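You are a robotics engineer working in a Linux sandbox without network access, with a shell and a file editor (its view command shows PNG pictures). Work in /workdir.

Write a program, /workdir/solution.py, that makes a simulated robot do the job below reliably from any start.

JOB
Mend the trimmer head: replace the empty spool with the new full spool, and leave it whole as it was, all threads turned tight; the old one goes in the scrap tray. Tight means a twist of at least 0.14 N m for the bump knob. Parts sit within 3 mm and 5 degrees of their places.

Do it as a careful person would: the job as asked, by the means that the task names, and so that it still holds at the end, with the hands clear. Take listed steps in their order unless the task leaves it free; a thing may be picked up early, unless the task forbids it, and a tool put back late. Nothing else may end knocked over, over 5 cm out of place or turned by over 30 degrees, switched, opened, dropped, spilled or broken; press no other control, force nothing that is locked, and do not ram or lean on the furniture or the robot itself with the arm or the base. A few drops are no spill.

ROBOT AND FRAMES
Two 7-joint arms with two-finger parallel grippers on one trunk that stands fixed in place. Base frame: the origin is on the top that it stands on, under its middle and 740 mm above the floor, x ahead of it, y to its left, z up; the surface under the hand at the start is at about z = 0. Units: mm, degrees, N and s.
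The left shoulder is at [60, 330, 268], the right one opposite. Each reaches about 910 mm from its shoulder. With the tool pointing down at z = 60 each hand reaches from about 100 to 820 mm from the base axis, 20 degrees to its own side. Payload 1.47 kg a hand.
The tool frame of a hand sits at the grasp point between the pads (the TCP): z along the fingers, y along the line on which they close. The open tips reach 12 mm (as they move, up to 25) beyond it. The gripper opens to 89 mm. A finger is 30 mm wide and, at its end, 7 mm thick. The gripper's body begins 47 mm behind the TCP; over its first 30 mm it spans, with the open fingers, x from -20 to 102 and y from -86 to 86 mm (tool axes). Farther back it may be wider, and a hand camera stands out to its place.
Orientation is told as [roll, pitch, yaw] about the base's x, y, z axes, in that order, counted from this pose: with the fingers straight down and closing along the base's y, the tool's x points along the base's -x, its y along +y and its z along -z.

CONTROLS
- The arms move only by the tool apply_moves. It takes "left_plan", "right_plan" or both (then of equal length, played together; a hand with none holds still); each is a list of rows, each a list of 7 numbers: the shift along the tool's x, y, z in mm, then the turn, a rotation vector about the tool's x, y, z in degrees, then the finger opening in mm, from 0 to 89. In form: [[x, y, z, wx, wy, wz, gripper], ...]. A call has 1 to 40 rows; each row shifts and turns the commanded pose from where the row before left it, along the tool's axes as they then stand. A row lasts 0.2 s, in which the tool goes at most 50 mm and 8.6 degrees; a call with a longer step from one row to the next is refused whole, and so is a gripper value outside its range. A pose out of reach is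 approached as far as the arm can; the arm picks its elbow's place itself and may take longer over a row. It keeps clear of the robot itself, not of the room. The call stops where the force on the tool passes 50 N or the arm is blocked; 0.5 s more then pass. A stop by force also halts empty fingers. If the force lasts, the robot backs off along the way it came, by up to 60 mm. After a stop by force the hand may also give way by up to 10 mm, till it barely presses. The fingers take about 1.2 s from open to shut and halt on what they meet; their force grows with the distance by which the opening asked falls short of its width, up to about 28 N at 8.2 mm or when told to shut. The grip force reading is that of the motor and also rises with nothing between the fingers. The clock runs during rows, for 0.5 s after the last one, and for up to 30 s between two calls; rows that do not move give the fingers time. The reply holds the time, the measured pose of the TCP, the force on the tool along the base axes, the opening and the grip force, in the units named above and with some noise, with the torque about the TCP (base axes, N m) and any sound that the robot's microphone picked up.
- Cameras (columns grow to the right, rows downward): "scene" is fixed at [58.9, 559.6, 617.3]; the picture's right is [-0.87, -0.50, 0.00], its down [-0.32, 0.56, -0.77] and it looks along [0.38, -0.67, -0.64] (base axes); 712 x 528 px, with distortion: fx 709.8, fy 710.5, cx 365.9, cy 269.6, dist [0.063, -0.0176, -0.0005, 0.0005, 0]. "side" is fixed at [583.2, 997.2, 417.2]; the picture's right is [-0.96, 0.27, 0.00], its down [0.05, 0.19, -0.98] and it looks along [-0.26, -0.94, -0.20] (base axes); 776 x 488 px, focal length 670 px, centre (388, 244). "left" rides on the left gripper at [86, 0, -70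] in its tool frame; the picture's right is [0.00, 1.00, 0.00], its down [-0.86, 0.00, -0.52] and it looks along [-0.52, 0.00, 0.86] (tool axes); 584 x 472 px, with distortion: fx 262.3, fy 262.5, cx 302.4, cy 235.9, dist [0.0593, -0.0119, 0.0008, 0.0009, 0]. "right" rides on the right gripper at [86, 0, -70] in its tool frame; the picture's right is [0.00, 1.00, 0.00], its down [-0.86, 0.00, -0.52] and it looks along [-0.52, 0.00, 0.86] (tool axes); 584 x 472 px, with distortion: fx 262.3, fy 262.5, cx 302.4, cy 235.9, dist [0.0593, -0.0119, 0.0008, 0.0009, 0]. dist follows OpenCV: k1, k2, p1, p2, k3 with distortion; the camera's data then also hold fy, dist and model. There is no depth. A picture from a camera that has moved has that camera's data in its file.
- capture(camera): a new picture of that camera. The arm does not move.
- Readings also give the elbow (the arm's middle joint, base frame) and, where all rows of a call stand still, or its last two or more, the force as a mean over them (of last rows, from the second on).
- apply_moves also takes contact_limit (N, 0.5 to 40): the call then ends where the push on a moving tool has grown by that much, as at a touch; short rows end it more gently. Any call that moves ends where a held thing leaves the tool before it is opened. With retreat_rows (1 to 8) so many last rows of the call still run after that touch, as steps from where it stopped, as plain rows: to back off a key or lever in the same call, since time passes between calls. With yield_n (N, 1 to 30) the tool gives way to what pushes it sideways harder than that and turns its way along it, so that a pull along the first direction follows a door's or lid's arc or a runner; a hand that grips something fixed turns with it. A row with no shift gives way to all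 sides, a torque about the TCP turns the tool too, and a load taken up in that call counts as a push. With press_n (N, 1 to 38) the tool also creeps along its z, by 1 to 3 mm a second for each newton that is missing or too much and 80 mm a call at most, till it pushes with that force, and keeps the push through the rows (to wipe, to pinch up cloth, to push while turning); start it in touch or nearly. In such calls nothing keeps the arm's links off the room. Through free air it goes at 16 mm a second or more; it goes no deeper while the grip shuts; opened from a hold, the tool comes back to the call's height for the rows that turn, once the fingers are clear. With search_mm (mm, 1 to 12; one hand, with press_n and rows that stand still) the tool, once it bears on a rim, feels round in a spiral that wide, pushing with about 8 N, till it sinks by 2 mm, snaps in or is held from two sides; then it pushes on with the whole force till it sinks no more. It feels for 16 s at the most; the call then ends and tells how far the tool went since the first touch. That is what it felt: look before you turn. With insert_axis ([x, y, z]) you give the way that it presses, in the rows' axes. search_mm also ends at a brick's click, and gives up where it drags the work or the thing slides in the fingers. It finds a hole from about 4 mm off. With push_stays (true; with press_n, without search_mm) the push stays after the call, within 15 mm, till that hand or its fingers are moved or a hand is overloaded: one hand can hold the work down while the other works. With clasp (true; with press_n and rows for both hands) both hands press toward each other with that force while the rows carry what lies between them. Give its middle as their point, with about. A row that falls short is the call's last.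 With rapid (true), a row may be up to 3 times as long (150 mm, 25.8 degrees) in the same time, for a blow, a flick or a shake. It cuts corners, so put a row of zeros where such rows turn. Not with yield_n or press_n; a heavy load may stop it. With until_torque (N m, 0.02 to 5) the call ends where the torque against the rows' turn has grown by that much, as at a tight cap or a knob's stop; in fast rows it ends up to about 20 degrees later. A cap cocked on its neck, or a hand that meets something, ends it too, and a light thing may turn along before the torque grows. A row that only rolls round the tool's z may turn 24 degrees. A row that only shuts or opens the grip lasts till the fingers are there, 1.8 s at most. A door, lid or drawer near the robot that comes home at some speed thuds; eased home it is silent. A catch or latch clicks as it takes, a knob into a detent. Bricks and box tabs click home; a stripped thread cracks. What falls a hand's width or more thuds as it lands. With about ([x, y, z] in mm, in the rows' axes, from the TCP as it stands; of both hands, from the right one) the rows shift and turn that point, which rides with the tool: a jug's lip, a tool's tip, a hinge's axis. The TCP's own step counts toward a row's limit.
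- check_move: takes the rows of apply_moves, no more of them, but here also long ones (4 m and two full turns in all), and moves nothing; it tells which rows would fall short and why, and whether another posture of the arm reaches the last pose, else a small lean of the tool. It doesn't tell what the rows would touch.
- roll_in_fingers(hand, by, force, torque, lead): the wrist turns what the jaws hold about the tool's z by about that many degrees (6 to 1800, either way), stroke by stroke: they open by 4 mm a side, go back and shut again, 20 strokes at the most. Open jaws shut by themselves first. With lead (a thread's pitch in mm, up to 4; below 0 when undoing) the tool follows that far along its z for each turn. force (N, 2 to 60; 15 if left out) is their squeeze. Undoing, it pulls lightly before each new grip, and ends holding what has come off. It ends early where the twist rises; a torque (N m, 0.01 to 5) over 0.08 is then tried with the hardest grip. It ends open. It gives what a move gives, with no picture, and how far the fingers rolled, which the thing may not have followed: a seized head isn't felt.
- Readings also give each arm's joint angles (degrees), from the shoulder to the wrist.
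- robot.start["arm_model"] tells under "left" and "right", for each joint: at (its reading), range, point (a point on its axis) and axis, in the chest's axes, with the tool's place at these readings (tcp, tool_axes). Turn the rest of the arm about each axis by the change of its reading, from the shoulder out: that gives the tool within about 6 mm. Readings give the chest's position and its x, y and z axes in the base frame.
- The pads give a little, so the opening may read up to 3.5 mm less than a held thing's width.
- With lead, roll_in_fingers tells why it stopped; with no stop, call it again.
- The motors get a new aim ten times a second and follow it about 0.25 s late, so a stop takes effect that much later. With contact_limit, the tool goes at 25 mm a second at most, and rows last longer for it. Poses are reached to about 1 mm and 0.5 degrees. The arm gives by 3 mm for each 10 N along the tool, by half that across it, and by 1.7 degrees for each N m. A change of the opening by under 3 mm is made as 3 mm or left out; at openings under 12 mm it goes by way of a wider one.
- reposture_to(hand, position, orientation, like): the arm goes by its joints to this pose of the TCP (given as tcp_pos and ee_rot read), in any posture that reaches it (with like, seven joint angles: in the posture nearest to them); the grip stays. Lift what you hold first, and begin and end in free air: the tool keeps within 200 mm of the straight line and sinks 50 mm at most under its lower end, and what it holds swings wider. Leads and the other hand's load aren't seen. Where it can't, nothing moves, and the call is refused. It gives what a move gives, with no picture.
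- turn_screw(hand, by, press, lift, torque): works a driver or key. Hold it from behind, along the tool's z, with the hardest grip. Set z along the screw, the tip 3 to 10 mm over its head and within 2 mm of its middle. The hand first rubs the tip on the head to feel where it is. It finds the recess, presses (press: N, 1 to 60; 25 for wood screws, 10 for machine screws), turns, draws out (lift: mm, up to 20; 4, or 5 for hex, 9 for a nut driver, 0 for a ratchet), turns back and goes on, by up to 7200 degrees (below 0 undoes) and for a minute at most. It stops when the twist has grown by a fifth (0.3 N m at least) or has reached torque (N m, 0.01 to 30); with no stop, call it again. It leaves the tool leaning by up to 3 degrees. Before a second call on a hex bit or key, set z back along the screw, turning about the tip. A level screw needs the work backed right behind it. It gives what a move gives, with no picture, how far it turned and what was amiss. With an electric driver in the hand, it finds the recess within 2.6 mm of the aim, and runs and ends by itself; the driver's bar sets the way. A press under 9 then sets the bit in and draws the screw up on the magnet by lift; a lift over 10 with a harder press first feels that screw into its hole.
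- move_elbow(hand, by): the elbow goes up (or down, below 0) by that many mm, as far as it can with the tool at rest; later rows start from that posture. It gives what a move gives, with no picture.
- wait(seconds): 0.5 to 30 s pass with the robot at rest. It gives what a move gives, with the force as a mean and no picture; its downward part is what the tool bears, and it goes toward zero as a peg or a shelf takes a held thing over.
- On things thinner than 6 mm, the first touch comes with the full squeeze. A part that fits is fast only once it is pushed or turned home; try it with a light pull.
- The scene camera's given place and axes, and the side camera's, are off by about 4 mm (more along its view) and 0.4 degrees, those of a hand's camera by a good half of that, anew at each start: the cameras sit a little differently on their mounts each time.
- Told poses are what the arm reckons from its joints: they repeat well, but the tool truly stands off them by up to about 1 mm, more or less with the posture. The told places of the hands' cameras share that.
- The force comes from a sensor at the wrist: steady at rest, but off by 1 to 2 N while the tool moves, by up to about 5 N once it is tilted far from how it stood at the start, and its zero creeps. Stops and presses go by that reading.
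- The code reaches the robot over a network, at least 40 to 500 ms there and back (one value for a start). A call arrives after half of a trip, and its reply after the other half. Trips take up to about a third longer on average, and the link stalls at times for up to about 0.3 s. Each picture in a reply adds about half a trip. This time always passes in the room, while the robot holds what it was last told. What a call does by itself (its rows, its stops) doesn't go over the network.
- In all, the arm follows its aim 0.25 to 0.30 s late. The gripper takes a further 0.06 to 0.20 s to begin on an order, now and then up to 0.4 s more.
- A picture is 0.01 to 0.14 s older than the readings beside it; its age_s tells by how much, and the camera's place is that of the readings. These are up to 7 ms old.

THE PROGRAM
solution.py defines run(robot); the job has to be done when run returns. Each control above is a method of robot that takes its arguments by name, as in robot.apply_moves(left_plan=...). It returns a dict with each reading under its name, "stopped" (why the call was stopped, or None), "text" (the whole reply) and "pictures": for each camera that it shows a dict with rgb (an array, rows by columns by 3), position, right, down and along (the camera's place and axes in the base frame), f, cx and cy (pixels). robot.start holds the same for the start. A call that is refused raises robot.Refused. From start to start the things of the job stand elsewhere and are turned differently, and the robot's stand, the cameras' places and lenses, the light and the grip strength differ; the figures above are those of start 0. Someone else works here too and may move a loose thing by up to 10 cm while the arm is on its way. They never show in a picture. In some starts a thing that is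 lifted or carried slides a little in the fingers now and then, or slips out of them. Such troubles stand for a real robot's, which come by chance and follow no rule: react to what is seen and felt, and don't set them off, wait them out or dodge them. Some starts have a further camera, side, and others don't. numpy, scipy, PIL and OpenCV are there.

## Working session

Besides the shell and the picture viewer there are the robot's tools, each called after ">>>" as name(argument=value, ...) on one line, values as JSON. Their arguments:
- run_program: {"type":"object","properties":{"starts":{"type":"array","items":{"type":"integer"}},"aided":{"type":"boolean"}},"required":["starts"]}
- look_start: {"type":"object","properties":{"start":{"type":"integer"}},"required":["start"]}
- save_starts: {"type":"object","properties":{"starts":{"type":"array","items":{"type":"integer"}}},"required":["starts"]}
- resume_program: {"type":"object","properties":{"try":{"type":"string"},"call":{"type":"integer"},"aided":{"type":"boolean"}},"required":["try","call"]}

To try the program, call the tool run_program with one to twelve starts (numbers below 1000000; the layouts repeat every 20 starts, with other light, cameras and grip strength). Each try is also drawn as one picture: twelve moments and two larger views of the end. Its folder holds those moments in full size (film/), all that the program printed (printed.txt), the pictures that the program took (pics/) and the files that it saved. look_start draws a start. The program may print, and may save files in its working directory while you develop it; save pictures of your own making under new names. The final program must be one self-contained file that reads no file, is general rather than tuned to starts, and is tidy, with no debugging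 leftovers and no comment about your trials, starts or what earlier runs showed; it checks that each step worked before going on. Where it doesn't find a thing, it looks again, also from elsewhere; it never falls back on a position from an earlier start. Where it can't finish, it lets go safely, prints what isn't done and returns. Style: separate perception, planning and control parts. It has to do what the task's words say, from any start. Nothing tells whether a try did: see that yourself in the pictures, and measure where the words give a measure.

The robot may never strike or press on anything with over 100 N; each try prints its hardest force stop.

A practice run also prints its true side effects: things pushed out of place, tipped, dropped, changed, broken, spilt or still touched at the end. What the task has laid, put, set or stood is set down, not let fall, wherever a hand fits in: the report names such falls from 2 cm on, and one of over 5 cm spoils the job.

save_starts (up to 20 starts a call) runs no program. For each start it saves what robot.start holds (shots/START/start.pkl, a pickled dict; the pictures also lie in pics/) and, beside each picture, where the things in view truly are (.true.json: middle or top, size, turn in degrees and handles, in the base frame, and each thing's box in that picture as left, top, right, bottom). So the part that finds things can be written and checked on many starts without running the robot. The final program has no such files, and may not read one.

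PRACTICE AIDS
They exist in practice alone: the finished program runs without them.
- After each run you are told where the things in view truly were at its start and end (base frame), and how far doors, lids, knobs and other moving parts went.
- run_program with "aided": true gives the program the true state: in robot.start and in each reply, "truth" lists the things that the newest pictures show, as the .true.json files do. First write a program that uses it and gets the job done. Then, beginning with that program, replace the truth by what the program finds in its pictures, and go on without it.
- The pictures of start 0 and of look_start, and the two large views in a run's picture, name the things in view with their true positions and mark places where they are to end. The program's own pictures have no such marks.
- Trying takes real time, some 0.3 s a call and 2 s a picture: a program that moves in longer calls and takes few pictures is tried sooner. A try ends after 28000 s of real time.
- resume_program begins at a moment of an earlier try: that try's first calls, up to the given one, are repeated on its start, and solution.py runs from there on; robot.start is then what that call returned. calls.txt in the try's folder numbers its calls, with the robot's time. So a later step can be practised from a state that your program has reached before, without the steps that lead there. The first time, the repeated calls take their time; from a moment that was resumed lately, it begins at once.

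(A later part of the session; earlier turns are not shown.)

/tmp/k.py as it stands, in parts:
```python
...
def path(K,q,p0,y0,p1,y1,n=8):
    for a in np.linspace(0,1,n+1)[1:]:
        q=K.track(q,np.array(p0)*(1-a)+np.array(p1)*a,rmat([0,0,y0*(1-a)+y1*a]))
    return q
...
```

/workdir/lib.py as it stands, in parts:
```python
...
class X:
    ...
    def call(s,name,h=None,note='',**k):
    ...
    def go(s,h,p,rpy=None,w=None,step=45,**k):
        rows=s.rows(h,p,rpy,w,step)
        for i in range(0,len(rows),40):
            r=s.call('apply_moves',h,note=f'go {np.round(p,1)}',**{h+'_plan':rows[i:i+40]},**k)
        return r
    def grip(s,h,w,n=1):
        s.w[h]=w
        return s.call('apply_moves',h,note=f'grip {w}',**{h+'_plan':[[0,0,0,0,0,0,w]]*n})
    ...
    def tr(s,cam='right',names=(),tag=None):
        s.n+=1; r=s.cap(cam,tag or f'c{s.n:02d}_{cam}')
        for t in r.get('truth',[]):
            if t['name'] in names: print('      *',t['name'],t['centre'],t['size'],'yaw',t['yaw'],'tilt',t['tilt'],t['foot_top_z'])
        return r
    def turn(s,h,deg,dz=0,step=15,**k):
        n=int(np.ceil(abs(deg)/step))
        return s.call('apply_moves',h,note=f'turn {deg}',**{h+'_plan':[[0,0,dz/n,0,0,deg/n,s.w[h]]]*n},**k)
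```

```bash
cd /workdir; R=$(ls -d runs/* | tail -1); echo $R; cut -c1-150 $R/printed.txt | grep -v "1[017]0\. *\]\|35\. *\]\|^grip"| head -19
cat > solution.py <<'E'
import sys; sys.path.insert(0,'/workdir')
import numpy as np
from lib import X
def run(robot):
    x=X(robot)
    H=np.array([308,-100,0.])
    x.grip('right',66)
    x.go('right',H+[0,0,123],[0,0,280])
    x.grip('right',0)
    r=x.turn('right',200,step=6,until_torque=0.06); x.tr('right',['bump knob'])
    for i in range(22):
        r=x.turn('right',6,step=3)
        if i%6==5: x.tr('right',['bump knob'])
        if 'crack' in r['text']: break
    r=x.call('wait','right',seconds=1); print(r['text'])
E
```

```text
runs/013_start0
      * spool cover [308.0, -100.0, 82.0] [104.0, 101.0, 26.0] yaw -90.0 tilt 0 [69.0, 95.0]
go [ 308. -100.  103.] t=235.1 [308.5, -99.5, 102.7] [0.0, -0.2, 90.1] F [0.1, -0.4, 0.2] T [0.05, 0.02, -0.01] w 70.0 g 0.0 
go [ 308. -100.   85.] t=236.7 [308.2, -100.9, 97.3] [0.0, -0.1, 90.2] F [0.4, -0.1, 0.8] T [-0.01, 0.08, 0.0] w 70.0 g 0.2 stopped in row 5 (right ha
      * spool cover [308.0, -100.0, 82.0] [104.0, 101.0, 26.0] yaw -90.0 tilt 0 [69.0, 95.0]
press 4 t=239.5 [308.5, -100.4, 97.0] [0.0, 0.2, 90.2] F [-1.0, -1.2, 5.4] T [-0.05, 0.15, 0.0] w 70.4 g 0.8 
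press 8 t=242.6 [308.2, -99.8, 97.3] [0.0, 0.0, 90.3] F [-1.5, -1.3, 7.4] T [-0.04, 0.08, -0.01] w 68.4 g 4.1 
press 12 t=245.3 [308.4, -99.6, 97.1] [0.0, 0.0, 90.3] F [-2.3, -2.7, 12.1] T [-0.06, 0.16, -0.01] w 68.8 g 4.2 
press 16 t=247.9 [308.6, -99.6, 96.8] [0.1, 0.0, 90.3] F [-2.7, -3.5, 15.5] T [-0.02, 0.2, -0.01] w 69.2 g 6.0 
press 20 t=250.5 [309.1, -100.0, 95.6] [0.5, 0.0, 90.3] F [-4.7, -5.7, 20.6] T [-0.09, 0.42, 0.03] w 70.0 g 8.2 
    TXT ['heard: snap']
press 25 t=253.8 [309.8, -100.0, 93.5] [0.7, 0.2, 90.1] F [-8.0, -9.1, 33.0] T [-0.13, 0.82, 0.05] w 75.2 g 15.0 
      * spool cover [308.0, -100.0, 81.0] [104.0, 101.0, 26.0] yaw -90.0 tilt 0 [68.0, 94.0]
go [ 308. -100.   85.] t=257.3 [308.3, -99.4, 95.7] [0.2, -0.1, 90.1] F [0.0, 0.0, 1.0] T [-0.02, 0.01, -0.01] w 70.4 g 0.3 stopped in row 4 (right ha
      * spool cover [308.0, -100.0, 81.0] [104.0, 101.0, 26.0] yaw -90.0 tilt 0 [68.0, 94.0]
press 4 t=260.0 [308.2, -99.5, 95.6] [0.1, -0.2, 90.2] F [0.6, 0.5, 3.1] T [-0.02, -0.02, -0.01] w 70.4 g 0.4 
go [ 308. -100.   80.] t=264.2 [308.3, -100.1, 99.1] [-0.1, 0.3, 89.6] F [0.4, -0.3, 0.8] T [0.05, 0.09, 0.0] w 56.4 g 0.4 stopped in row 8 (right han
go [ 308. -100.   80.] t=269.7 [308.3, -100.1, 89.4] [0.1, -0.2, 90.1] F [0.2, -0.2, 0.9] T [0.01, 0.01, -0.01] w 88.8 g 0.2 stopped in row 13 (right 
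go [200.  60.   5.] t=277.8 [200.8, 60.2, 12.0] [0.2, -0.1, 90.0] F [0.2, 0.2, 0.7] T [-0.01, 0.01, 0.0] w 88.8 g 0.0 stopped in row 13 (right hand): 
go [200.  60.   5.] t=282.5 [199.4, 60.5, 18.2] [0.0, 0.3, 90.0] F [0.4, -0.9, 1.2] T [0.08, 0.07, 0.01] w 70.0 g 0.0 stopped in row 10 (right hand): 
```

>>> resume_program(try="009_start0", call=259, aided=true)

```text
start 0: the program ran to its end; ended at 396 s after 31 calls; force stops 0; side effects: th knob is still touched; picture: runs/014_start0/film.png
truly, at the start (base frame, mm): full spool middle [361.0, 102.0, 26.0], turned -158.0 degrees; spool cover middle [308.0, -100.0, 81.0], turned -90.0 degrees; bump knob middle [308.0, -100.0, 108.0], turned -90.0 degrees; scrap top [368.0, -300.0, 4.0], turned -90.0 degrees; scrap tray middle [368.0, -300.0, 16.0], turned -90.0 degrees; trimmer head leaflet middle [604.0, -84.0, 133.0], turned -88.0 degrees; air filter pod middle [404.0, 285.0, 28.0], turned -90.0 degrees
truly, at the end (base frame, mm): full spool middle [309.0, -100.0, 70.0], turned -159.0 degrees; spool cover middle [308.0, -100.0, 81.0], turned -93.0 degrees; bump knob middle [308.0, -100.0, 108.0], turned -90.0 degrees; empty spool middle [369.0, -300.0, 30.0], turned -91.0 degrees; scrap top [368.0, -300.0, 4.0], turned -90.0 degrees; scrap tray middle [368.0, -300.0, 16.0], turned -90.0 degrees; trimmer head leaflet middle [604.0, -84.0, 133.0], turned -88.0 degrees; carburetor middle [322.0, 279.0, 32.0], turned -90.0 degrees; plug cap middle [320.0, 327.0, 30.0], turned -90.0 degrees; air filter pod middle [404.0, 285.0, 28.0], turned -90.0 degrees; small spark plug middle [320.0, 371.0, 39.0], turned -90.0 degrees; cap nut middle [272.0, 271.0, 20.0], turned -90.0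 degrees; cap nut middle [272.0, 307.0, 20.0], turned -90.0 degrees; cap nut middle [272.0, 343.0, 20.0], turned -90.0 degrees; reed block middle [404.0, 367.0, 28.0], turned -90.0 degrees; cap nut middle [272.0, 379.0, 20.0], turned -90.0 degrees
100.2, 122.7] [0.2, 0.0, -1.8] F [0.7, -3.1, 0.5] T [0.09, -0.01, 0.49] w 50.0 g 27.2 
    TXT ["right hand out of reach, approached as far as the arm can: row 1 (row 1: the arm would meet the robot's body; short by 0.0 mm and 3.0 degrees)"]
turn 6 t=390.4 [308.0, -100.2, 122.7] [0.3, 0.0, -1.8] F [0.4, -3.3, 0.4] T [0.17, -0.03, 0.49] w 50.0 g 27.2 
    TXT ["right hand out of reach, approached as far as the arm can: row 1 (row 1: the arm would meet the robot's body; short by 0.0 mm and 3.0 degrees)"]
      * bump knob [308.0, -100.0, 108.0] [50.0, 50.0, 23.0] yaw -90.0 tilt 0 [96.0, 119.0]
turn 6 t=391.4 [308.0, -100.3, 122.7] [0.4, 0.0, -1.9] F [0.4, -3.2, 0.5] T [0.22, -0.04, 0.45] w 50.0 g 27.5 
    TXT ["right hand out of reach, approached as far as the arm can: row 1 (row 1: the arm would meet the robot's body; short by 0.0 mm and 3.0 degrees)"]
turn 6 t=392.2 [308.0, -100.3, 122.7] [0.4, 0.0, -1.9] F [0.7, -3.0, 0.3] T [0.24, -0.01, 0.43] w 50.0 g 27.6 
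    TXT ["right hand out of reach, approached as far as the arm can: row 1 (row 1: the arm would meet the robot's body; short by 0.0 mm and 3.0 degrees)"]
turn 6 t=393.1 [308.0, -100.3, 122.7] [0.5, 0.0, -2.0] F [0.8, -3.2, 0.1] T [0.31, 0.0, 0.41] w 50.0 g 27.6 
    TXT ["right hand out of reach, approached as far as the arm can: row 1 (row 1: the arm would meet the robot's body; short by 0.0 mm and 3.0 degrees)"]
turn 6 t=393.9 [308.0, -100.3, 122.7] [0.5, 0.0, -2.0] F [0.5, -2.9, 0.2] T [0.27, -0.02, 0.37] w 50.0 g 27.5 
    TXT ["right hand out of reach, approached as far as the arm can: row 1 (row 1: the arm would meet the robot's body; short by 0.0 mm and 3.0 degrees)"]
wait t=395.5 [308.0, -100.4, 122.7] [0.6, 0.0, -2.1] F [0.3, -3.2, 0.3] T [0.36, -0.04, 0.31] w 50.0 g 28.0 
clock: 395.5
left_tcp_pos: [329.6, 250.1, 389.8]
left_ee_rot: [0.1, 0.0, 0.0]
left_force: [0.5, -0.1, 0.2]
left_mean force: [0.42, -0.24, 0.17]
left_ft_torque: [0.0, 0.07, 0.0]
left_width: 88.8
left_grip_force: 0.1
left_joint angles: [15.9, -36.3, 0.4, 122.2, 0.2, 94.0, -163.7]
left_elbow: [-66.2, 366.1, 534.9]
right_tcp_pos: [308.0, -100.4, 122.7]
right_ee_rot: [0.6, 0.0, -2.1]
right_force: [0.3, -3.2, 0.3]
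right_mean force: [0.46, -3.07, 0.24]
right_ft_torque: [0.36, -0.04, 0.31]
right_width: 50.0
right_grip_force: 28.0
right_joint angles: [-39.7, -71.3, 72.9, 146.5, 66.3, 83.5, 174.5]
right_elbow: [-117.8, -117.0, 377.0]
chest position: [0.1, 0.0, 268.1]
chest axes: [[1.0, 0.0, 0.0], [0.0, 1.0, 0.0], [0.0, 0.0, 1.0]]
```

```bash
cd /workdir; R=$(ls -d runs/* | tail -1); echo $R; cut -c1-120 $R/printed.txt | head -24
```

```text
runs/014_start0
grip 66 t=357.1 [307.9, -101.3, 116.7] [-0.1, -0.1, -80.8] F [-0.1, 0.0, 0.6] T [0.0, -0.01, -0.01] w 65.6 g 0.1 
go [ 308. -100.  123.] t=358.0 [308.2, -99.1, 123.3] [0.0, -0.1, -79.7] F [0.1, 0.1, 0.4] T [-0.01, 0.01, -0.01] w 65.6 
grip 0 t=359.9 [307.5, -99.6, 123.0] [-0.2, -0.1, -79.7] F [-2.5, -1.5, 1.6] T [-0.02, 0.03, -0.01] w 50.0 g 27.2 
turn 200 t=372.2 [307.5, -100.6, 122.1] [0.1, 0.3, 80.1] F [0.4, -3.2, 0.4] T [-0.05, -0.05, 0.01] w 50.0 g 27.7 
      * bump knob [308.0, -100.0, 108.0] [50.0, 50.0, 23.0] yaw -42.0 tilt 0 [96.0, 119.0]
turn 6 t=373.3 [307.4, -100.6, 122.1] [0.0, 0.2, 74.2] F [0.5, -2.7, 0.5] T [-0.06, 0.12, -0.01] w 50.0 g 27.8 
turn 6 t=374.4 [307.3, -100.6, 122.1] [0.0, 0.2, 68.2] F [0.1, -3.5, 0.6] T [-0.12, 0.08, 0.02] w 50.0 g 27.7 
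turn 6 t=375.4 [307.3, -100.5, 122.1] [0.0, 0.3, 62.3] F [-0.4, -3.5, 0.4] T [0.0, 0.03, 0.01] w 50.0 g 27.3 
turn 6 t=376.4 [307.3, -100.6, 122.0] [0.1, 0.2, 56.5] F [-1.9, -1.8, 0.2] T [-0.03, 0.11, 0.05] w 50.0 g 27.5 
turn 6 t=377.4 [307.3, -100.5, 122.0] [0.1, 0.2, 50.6] F [-3.1, -2.5, 0.4] T [0.04, -0.05, 0.11] w 50.0 g 27.7 
turn 6 t=378.5 [307.2, -100.5, 122.0] [0.1, 0.1, 44.8] F [-2.6, -2.1, 0.2] T [-0.06, 0.19, 0.17] w 50.0 g 27.1 
      * bump knob [308.0, -100.0, 108.0] [50.0, 50.0, 23.0] yaw -78.0 tilt 0 [96.0, 119.0]
turn 6 t=379.6 [307.2, -100.5, 122.0] [0.1, 0.0, 38.7] F [-2.5, -2.4, 0.4] T [0.0, 0.09, 0.24] w 50.0 g 27.2 
turn 6 t=380.7 [307.2, -100.5, 122.0] [0.2, 0.2, 32.8] F [-3.0, -2.0, 0.3] T [0.03, -0.03, 0.26] w 50.0 g 27.4 
turn 6 t=381.7 [308.4, -99.7, 122.2] [0.1, -0.2, 27.0] F [3.0, -0.1, 0.6] T [0.11, 0.07, 0.41] w 50.0 g 27.3 
turn 6 t=382.8 [308.3, -99.8, 122.5] [0.2, 0.0, 20.8] F [0.7, -1.2, 0.5] T [-0.02, 0.02, 0.34] w 49.2 g 25.5 
turn 6 t=383.9 [308.5, -99.9, 122.7] [0.1, 0.0, 15.4] F [0.8, -2.0, 1.0] T [0.09, 0.09, 0.45] w 48.4 g 24.3 
turn 6 t=384.9 [308.1, -100.0, 122.6] [0.1, 0.0, 9.4] F [0.5, -2.9, 0.9] T [-0.01, -0.07, 0.74] w 49.2 g 26.7 
      * bump knob [308.0, -100.0, 108.0] [50.0, 50.0, 23.0] yaw -90.0 tilt 0 [96.0, 119.0]
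turn 6 t=386.1 [308.0, -100.1, 122.6] [0.2, -0.1, 3.4] F [1.5, -4.0, 0.6] T [0.11, -0.05, 0.63] w 50.0 g 27.7 
turn 6 t=387.1 [307.9, -100.2, 122.7] [0.1, 0.0, -1.7] F [0.8, -3.0, 0.5] T [-0.02, 0.01, 0.53] w 50.0 g 27.6 
turn 6 t=387.9 [308.0, -100.2, 122.7] [0.1, 0.0, -1.7] F [0.3, -2.9, 0.4] T [0.03, -0.03, 0.51] w 50.0 g 27.0 
    TXT ["right hand out of reach, approached as far as the arm can: row 1 (row 1: the arm would meet the robot's body; 
turn 6 t=388.8 [308.0, -100.2, 122.7] [0.1, 0.0, -1.8] F [0.7, -3.1, 0.6] T [0.08, 0.01, 0.49] w 50.0 g 27.8 
```

```bash
cd /workdir && ls && cat lib.py kin.py dev.py mont.py && nproc && free -g
```

```text
__pycache__
dev.py
kin.py
lib.py
mont.py
pics
runs
shots
solution.py
start0
v
import numpy as np, cv2, pickle
from scipy.spatial.transform import Rotation as Rot
R0=np.diag([-1.,1,-1])
def rmat(rpy): return Rot.from_euler('xyz',rpy,degrees=True).as_matrix()@R0
class X:
    def __init__(s,robot):
        s.r=robot; s.last=robot.start; s.w={'left':89.,'right':89.}; s.n=0
        for h in s.w:
            if robot.start[h+'_grip_force']>3: s.w[h]=0.
    def pos(s,h): return np.array(s.last[h+'_tcp_pos'],float)
    def R(s,h): return rmat(s.last[h+'_ee_rot'])
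    def call(s,name,h=None,note='',**k):
        r=getattr(s.r,name)(**k)
        if 'clock' in r and 'left_tcp_pos' in r: s.last=r
        hs=[h] if h else ['left','right']
        st=(r.get('stopped') or '')[:90]
        for h in hs:
            if h+'_tcp_pos' in r: print(f'{note or name} t={r["clock"]}',r[h+'_tcp_pos'],r[h+'_ee_rot'],'F',r[h+'_force'],'T',r[h+'_ft_torque'],'w',r[h+'_width'],'g',r[h+'_grip_force'],st)
        ex=[l[:200] for l in r['text'].split('\n') if not l.startswith(('left_','right_','chest','clock','left joints','right joints','stopped in'))]
        if ex: print('    TXT',ex)
        return r
    def rows(s,h,p,rpy=None,w=None,step=45,deg=8):
        R=s.R(h); R1=R if rpy is None else rmat(rpy)
        if w is not None: s.w[h]=w
        d=np.array(p,float)-s.pos(h)
        rv=Rot.from_matrix(R.T@R1).as_rotvec(degrees=True)
        n=max(1,int(np.ceil(max(np.linalg.norm(d)/step,np.linalg.norm(rv)/deg))))
        out=[]
        for i in range(n):
            out.append([*map(float,R.T@d/n),*map(float,rv/n),s.w[h]])
            R=R@Rot.from_rotvec(rv/n,degrees=True).as_matrix()
        return out
    def go(s,h,p,rpy=None,w=None,step=45,**k):
        rows=s.rows(h,p,rpy,w,step)
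        for i in range(0,len(rows),40):
            r=s.call('apply_moves',h,note=f'go {np.round(p,1)}',**{h+'_plan':rows[i:i+40]},**k)
        return r
    def grip(s,h,w,n=1):
        s.w[h]=w
        return s.call('apply_moves',h,note=f'grip {w}',**{h+'_plan':[[0,0,0,0,0,0,w]]*n})
    def cap(s,c,tag=None):
        r=s.r.capture(camera=c)
        if tag: pickle.dump({k:v for k,v in r.items()},open(f'{tag}.pkl','wb'))
        return r
    def truth(s,r=None):
        t=(r or s.last).get('truth')
        return t
    def tr(s,cam='right',names=(),tag=None):
        s.n+=1; r=s.cap(cam,tag or f'c{s.n:02d}_{cam}')
        for t in r.get('truth',[]):
            if t['name'] in names: print('      *',t['name'],t['centre'],t['size'],'yaw',t['yaw'],'tilt',t['tilt'],t['foot_top_z'])
        return r
    def turn(s,h,deg,dz=0,step=15,**k):
        n=int(np.ceil(abs(deg)/step))
        return s.call('apply_moves',h,note=f'turn {deg}',**{h+'_plan':[[0,0,dz/n,0,0,deg/n,s.w[h]]]*n},**k)
import numpy as np,pickle
from scipy.spatial.transform import Rotation as Rot
from lib import rmat
class Kin:
    def __init__(s,st,h):
        m=st['arm_model'][h]; s.q0=np.array(m['at']); c=np.array(st['chest position'])
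        s.P=np.array(m['point'])+c; s.A=np.array(m['axis']); s.A/=np.linalg.norm(s.A,axis=1)[:,None]; s.t=np.array(m['tcp'])+c; s.R=np.array(m['tool_axes']).T
        s.rng=np.array(m['range'])
    def fk(s,q):
        R=np.eye(3); t=np.zeros(3); P=[];A=[]
        for i in range(7):
            P.append(R@s.P[i]+t); A.append(R@s.A[i])
            Ri=Rot.from_rotvec(s.A[i]*(q[i]-s.q0[i]),degrees=True).as_matrix()
            t=t+R@(s.P[i]-Ri@s.P[i]); R=R@Ri
        return R@s.t+t,R@s.R,np.array(P),np.array(A)
    def track(s,q,p,R):
        q=np.array(q,float)
        for it in range(8):
            t,Rc,P,A=s.fk(q); J=np.vstack([np.cross(A,t-P).T/1000,A.T])
            e=np.r_[(p-t)/1000,Rot.from_matrix(R@Rc.T).as_rotvec()]
            q+=np.degrees(np.linalg.pinv(J)@e)
        return q
import json,numpy as np,cv2,glob
from PIL import Image
def load(path):
    d=json.load(open(path[:-4]+'.json')); d['rgb']=np.array(Image.open(path).convert('RGB')); return d
class Cam:
    def __init__(s,d):
        s.rgb=d['rgb']; s.p=np.array(d['position'],float)
        A=np.array([d['right'],d['down'],d['along']],float); u,_,v=np.linalg.svd(A); s.A=u@v
        s.f=np.array([d['f'],d.get('fy',d['f'])]); s.c=np.array([d['cx'],d['cy']]); s.k=np.array(d.get('dist',np.zeros(5)),float)
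    def proj(s,P):
        q=(np.asarray(P,float)-s.p)@s.A.T; x=q[...,0]/q[...,2]; y=q[...,1]/q[...,2]
        r=x*x+y*y; k1,k2,p1,p2,k3=s.k; g=1+r*(k1+r*(k2+r*k3))
        return np.stack([x*g+2*p1*x*y+p2*(r+2*x*x),y*g+p1*(r+2*y*y)+2*p2*x*y],-1)*s.f+s.c
def ring(c,r,z,n=90):
    a=np.linspace(0,2*np.pi,n,endpoint=False); return np.stack([c[0]+r*np.cos(a),c[1]+r*np.sin(a),np.full(n,z)],-1)
def overlay(path,c,rings,W=600,out=None,pad=12):
    cam=Cam(load(path)); pts=[cam.proj(ring(c,r,z,48)) for r,z in rings]; al=np.vstack(pts)
    m=(al.max(0)+al.min(0))/2; h=(al.max(0)-al.min(0)).max()/2+pad; k=W/(2*h)
    M=np.array([[k,0,-k*(m[0]-h)],[0,k,-k*(m[1]-h)]])
    im=cv2.warpAffine(cam.rgb,M,(W,W),flags=cv2.INTER_CUBIC); im=(255*(im/255.)**0.75).astype(np.uint8)
    for p in pts:
        for u in p@M[:,:2].T+M[:,2]: cv2.circle(im,(int(round(u[0])),int(round(u[1]))),1,(0,255,255),-1)
    return im
def sheet(ims,cols,out):
    while len(ims)%cols: ims.append(np.zeros_like(ims[0]))
    Image.fromarray(np.vstack([np.hstack(ims[i:i+cols]) for i in range(0,len(ims),cols)])).save(out)
import sys
from PIL import Image, ImageDraw
# usage: mont.py out cols scale file[:l,t,r,b] ...
out,cols,W=sys.argv[1],int(sys.argv[2]),int(sys.argv[3]); ims=[]
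for a in sys.argv[4:]:
    f,*c=a.split(':'); im=Image.open(f).convert('RGB')
    if c: im=im.crop(tuple(map(int,c[0].split(','))))
    im=im.resize((W,int(im.height*W/im.width)),Image.LANCZOS)
    ImageDraw.Draw(im).text((3,3),'/'.join(f.split('/')[-3::2]),fill=(255,255,0)); ims.append(im)
H=max(i.height for i in ims); rows=(len(ims)+cols-1)//cols
M=Image.new('RGB',(W*cols,H*rows))
for i,im in enumerate(ims): M.paste(im,((i%cols)*W,(i//cols)*H))
M.save(out)
2
               total        used        free      shared  buff/cache   available
Mem:               3           0           3           0           0           3
Swap:              0           0           0
```

```bash
cd /workdir && ls runs runs/*/ | head -120; cat shots/0/pics/*right*.json | head -80; ls shots/0 shots/0/pics
```

```text
runs:
002_start0
003_start0
004_start0
005_start0
006_start0
007_start0
008_start0
009_start0
010_start0
011_start0
012_start12
013_start0
014_start0

runs/002_start0/:
a1.pkl
a2.pkl
a3.pkl
a3s.pkl
a4s.pkl
a5s.pkl
calls.txt
film
film.png
pics
printed.txt
solution.py

runs/003_start0/:
calls.txt
film
film.png
pics
printed.txt
solution.py

runs/004_start0/:
calls.txt
film
film.png
pics
printed.txt
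solution.py

runs/005_start0/:
calls.txt
film
film.png
pics
printed.txt
solution.py

runs/006_start0/:
calls.txt
film
film.png
pics
printed.txt
solution.py

runs/007_start0/:
c01_side.pkl
c02_right.pkl
c03_right.pkl
c04_right.pkl
c05_scene.pkl
c06_side.pkl
c07_right.pkl
c08_side.pkl
c09_right.pkl
c10_scene.pkl
c11_right.pkl
c12_right.pkl
c13_right.pkl
c14_right.pkl
c15_right.pkl
c16_side.pkl
c17_right.pkl
c18_right.pkl
c19_right.pkl
c20_right.pkl
c21_right.pkl
c22_side.pkl
calls.txt
film
film.png
pics
printed.txt
solution.py

runs/008_start0/:
c01_right.pkl
c02_right.pkl
c03_right.pkl
c04_right.pkl
c05_right.pkl
c06_right.pkl
c07_right.pkl
c08_right.pkl
c09_right.pkl
calls.txt
film
film.png
pics
printed.txt
solution.py

runs/009_start0/:
c01_right.pkl
c02_right.pkl
c03_right.pkl
c04_right.pkl
c05_right.pkl
c06_right.pkl
c07_right.pkl
c08_right.pkl
c09_right.pkl
c10_right.pkl
c11_right.pkl
{"position": [344.0, -326.8, 372.1], "right": [0.0007, 1.0, 0.0002], "down": [0.8558, -0.0007, 0.5173], "along": [0.5173, -0.0003, -0.8558], "f": 262.3, "cx": 302.4, "cy": 235.9, "fy": 262.5, "dist": [0.0593, -0.0119, 0.0008, 0.0009, 0], "model": "radial", "age_s": 0.021}{"time_s": 0.0, "things": [{"name": "full spool", "centre": [361.0, 102.0, 26.0], "size": [78.0, 78.0, 51.0], "yaw": -158.0, "tilt": 0, "foot_top_z": [0.0, 51.0]}, {"name": "spool cover", "centre": [308.0, -100.0, 81.0], "size": [104.0, 101.0, 26.0], "yaw": -90.0, "tilt": 0, "foot_top_z": [68.0, 94.0], "box": [503, -16, 613, 92]}, {"name": "bump knob", "centre": [308.0, -100.0, 108.0], "size": [50.0, 50.0, 23.0], "yaw": -90.0, "tilt": 0, "foot_top_z": [96.0, 119.0], "box": [560, -16, 613, 55]}, {"name": "scrap", "top": [368.0, -300.0, 4.0], "size": [134.0, 134.0], "yaw": -90.0}, {"name": "scrap tray", "centre": [368.0,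 -300.0, 16.0], "size": [140.0, 140.0, 32.0], "yaw": -90.0, "tilt": 0, "foot_top_z": [0.0, 32.0], "box": [261, 17, 401, 162]}, {"name": "trimmer head leaflet", "centre": [604.0, -84.0, 133.0], "size": [420.0, 193.0, 265.0], "yaw": -88.0, "tilt": 0, "foot_top_z": [0.0, 265.0], "box": [322, 199, 614, 477]}, {"name": "air filter pod", "centre": [404.0, 285.0, 28.0], "size": [50.0, 50.0, 39.0], "yaw": -90.0, "tilt": 0, "foot_top_z": [8.0, 47.0]}]}shots/0:
pics
start.pkl

shots/0/pics:
000_left.json
000_left.png
000_left.true.json
000_right.json
000_right.png
000_right.true.json
000_scene.json
000_scene.png
000_scene.true.json
000_side.json
000_side.png
000_side.true.json
```

```bash
cd /workdir && ls runs/002_start0/pics runs/006_start0/pics runs/007_start0/pics runs/008_start0/pics | grep -v json | tr '\n' ' '; python3 mont.py v/re1.png 3 520 start0/pics/000_scene.png start0/pics/000_side.png start0/pics/000_left.png $(ls runs/002_start0/pics/*right.png | head -6)
```

```text
runs/002_start0/pics: 000_left.png 000_right.png 000_scene.png 000_side.png 003_right.png 006_right.png 008_right.png 009_side.png 011_side.png 014_side.png  runs/006_start0/pics: 110_right.png 115_side.png 116_right.png 119_right.png 123_right.png 125_right.png 127_right.png 128_side.png 129_scene.png 131_right.png 133_side.png 135_side.png 140_right.png 144_right.png 148_right.png 153_right.png 155_side.png 156_right.png  runs/007_start0/pics: 159_right.png 164_side.png 167_right.png 169_right.png 171_right.png 172_scene.png 175_side.png 176_right.png 179_side.png 180_right.png 181_scene.png 183_right.png 186_right.png 189_right.png 192_right.png 194_right.png 195_side.png 198_right.png 200_right.png 204_right.png 206_right.png 208_right.png 209_side.png  runs/008_start0/pics: 212_side.png 215_right.png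 219_right.png 224_right.png 227_right.png 230_right.png 237_right.png 240_right.png 246_right.png 250_right.png 
```

View /workdir/v/re1.png

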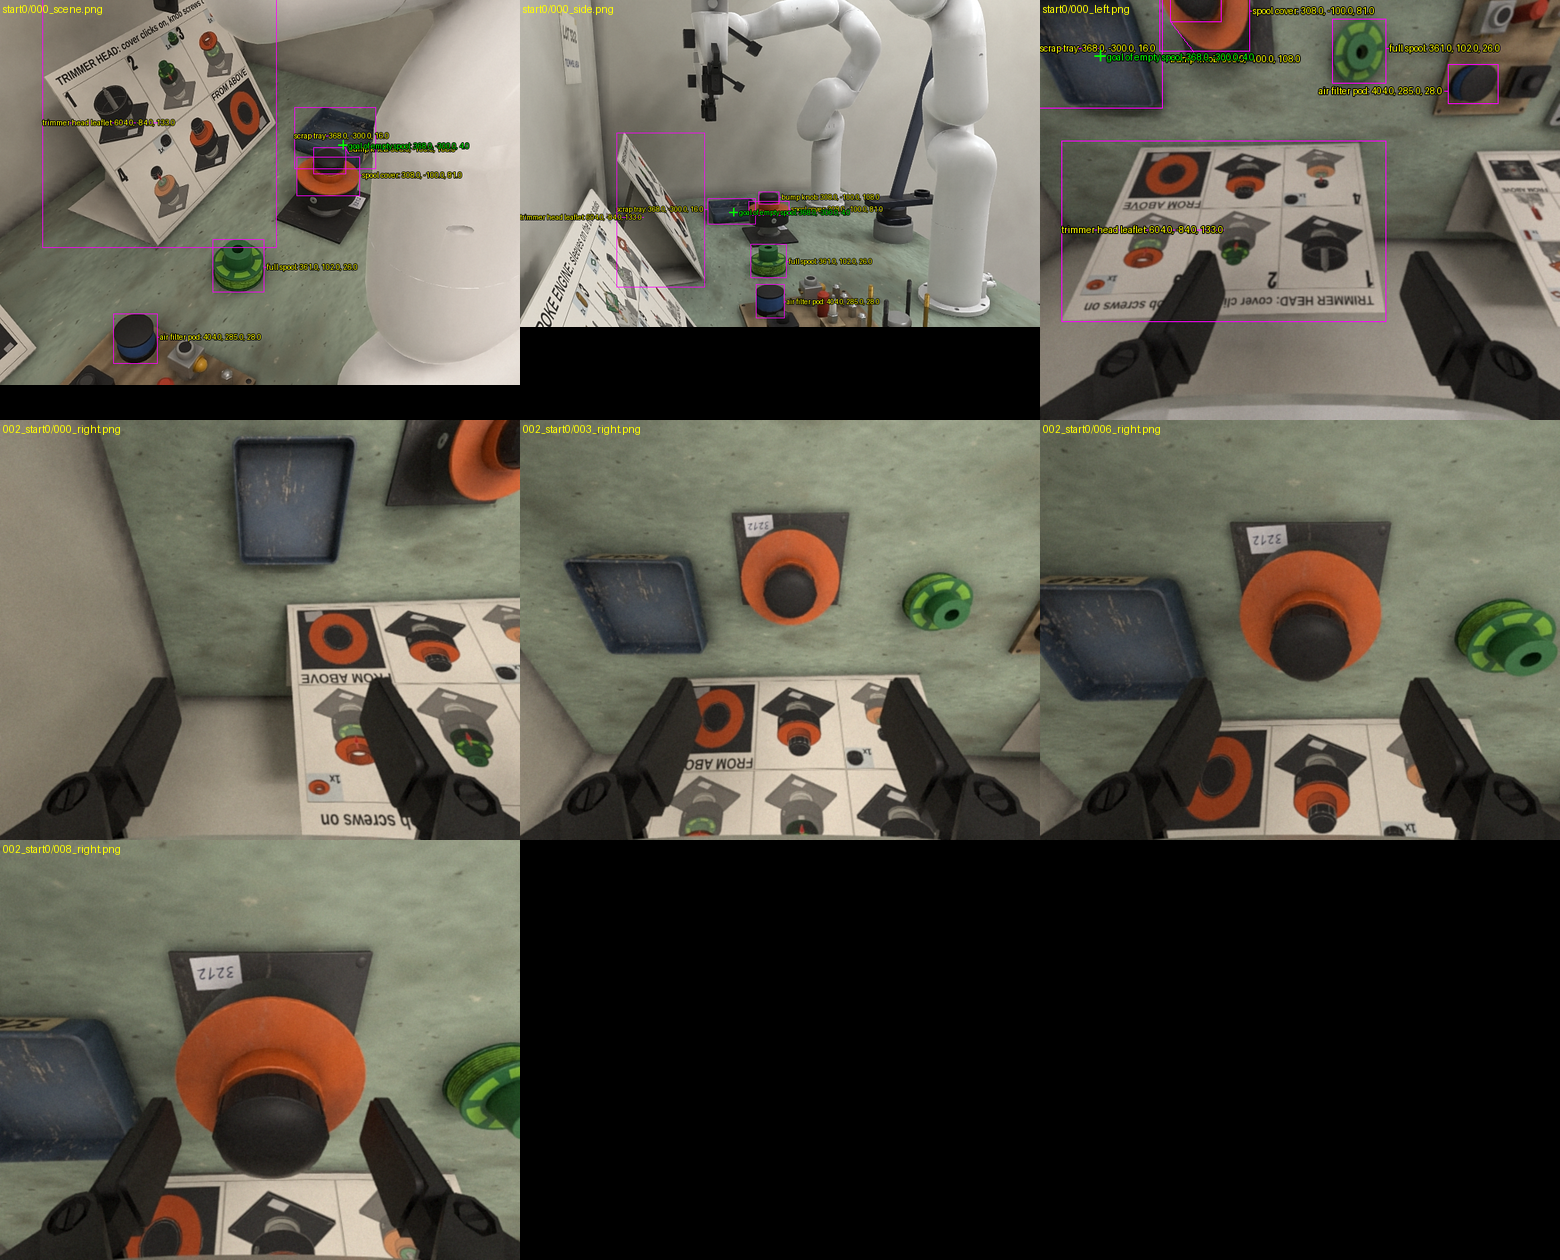

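```bash
cd /workdir && python3 mont.py v/re2.png 4 400 runs/006_start0/pics/{110,116,123,127,131,140,148,156}_right.png runs/007_start0/pics/{159,167,171,176,180,186,192,200}_right.png
```

```text
(no output)
```

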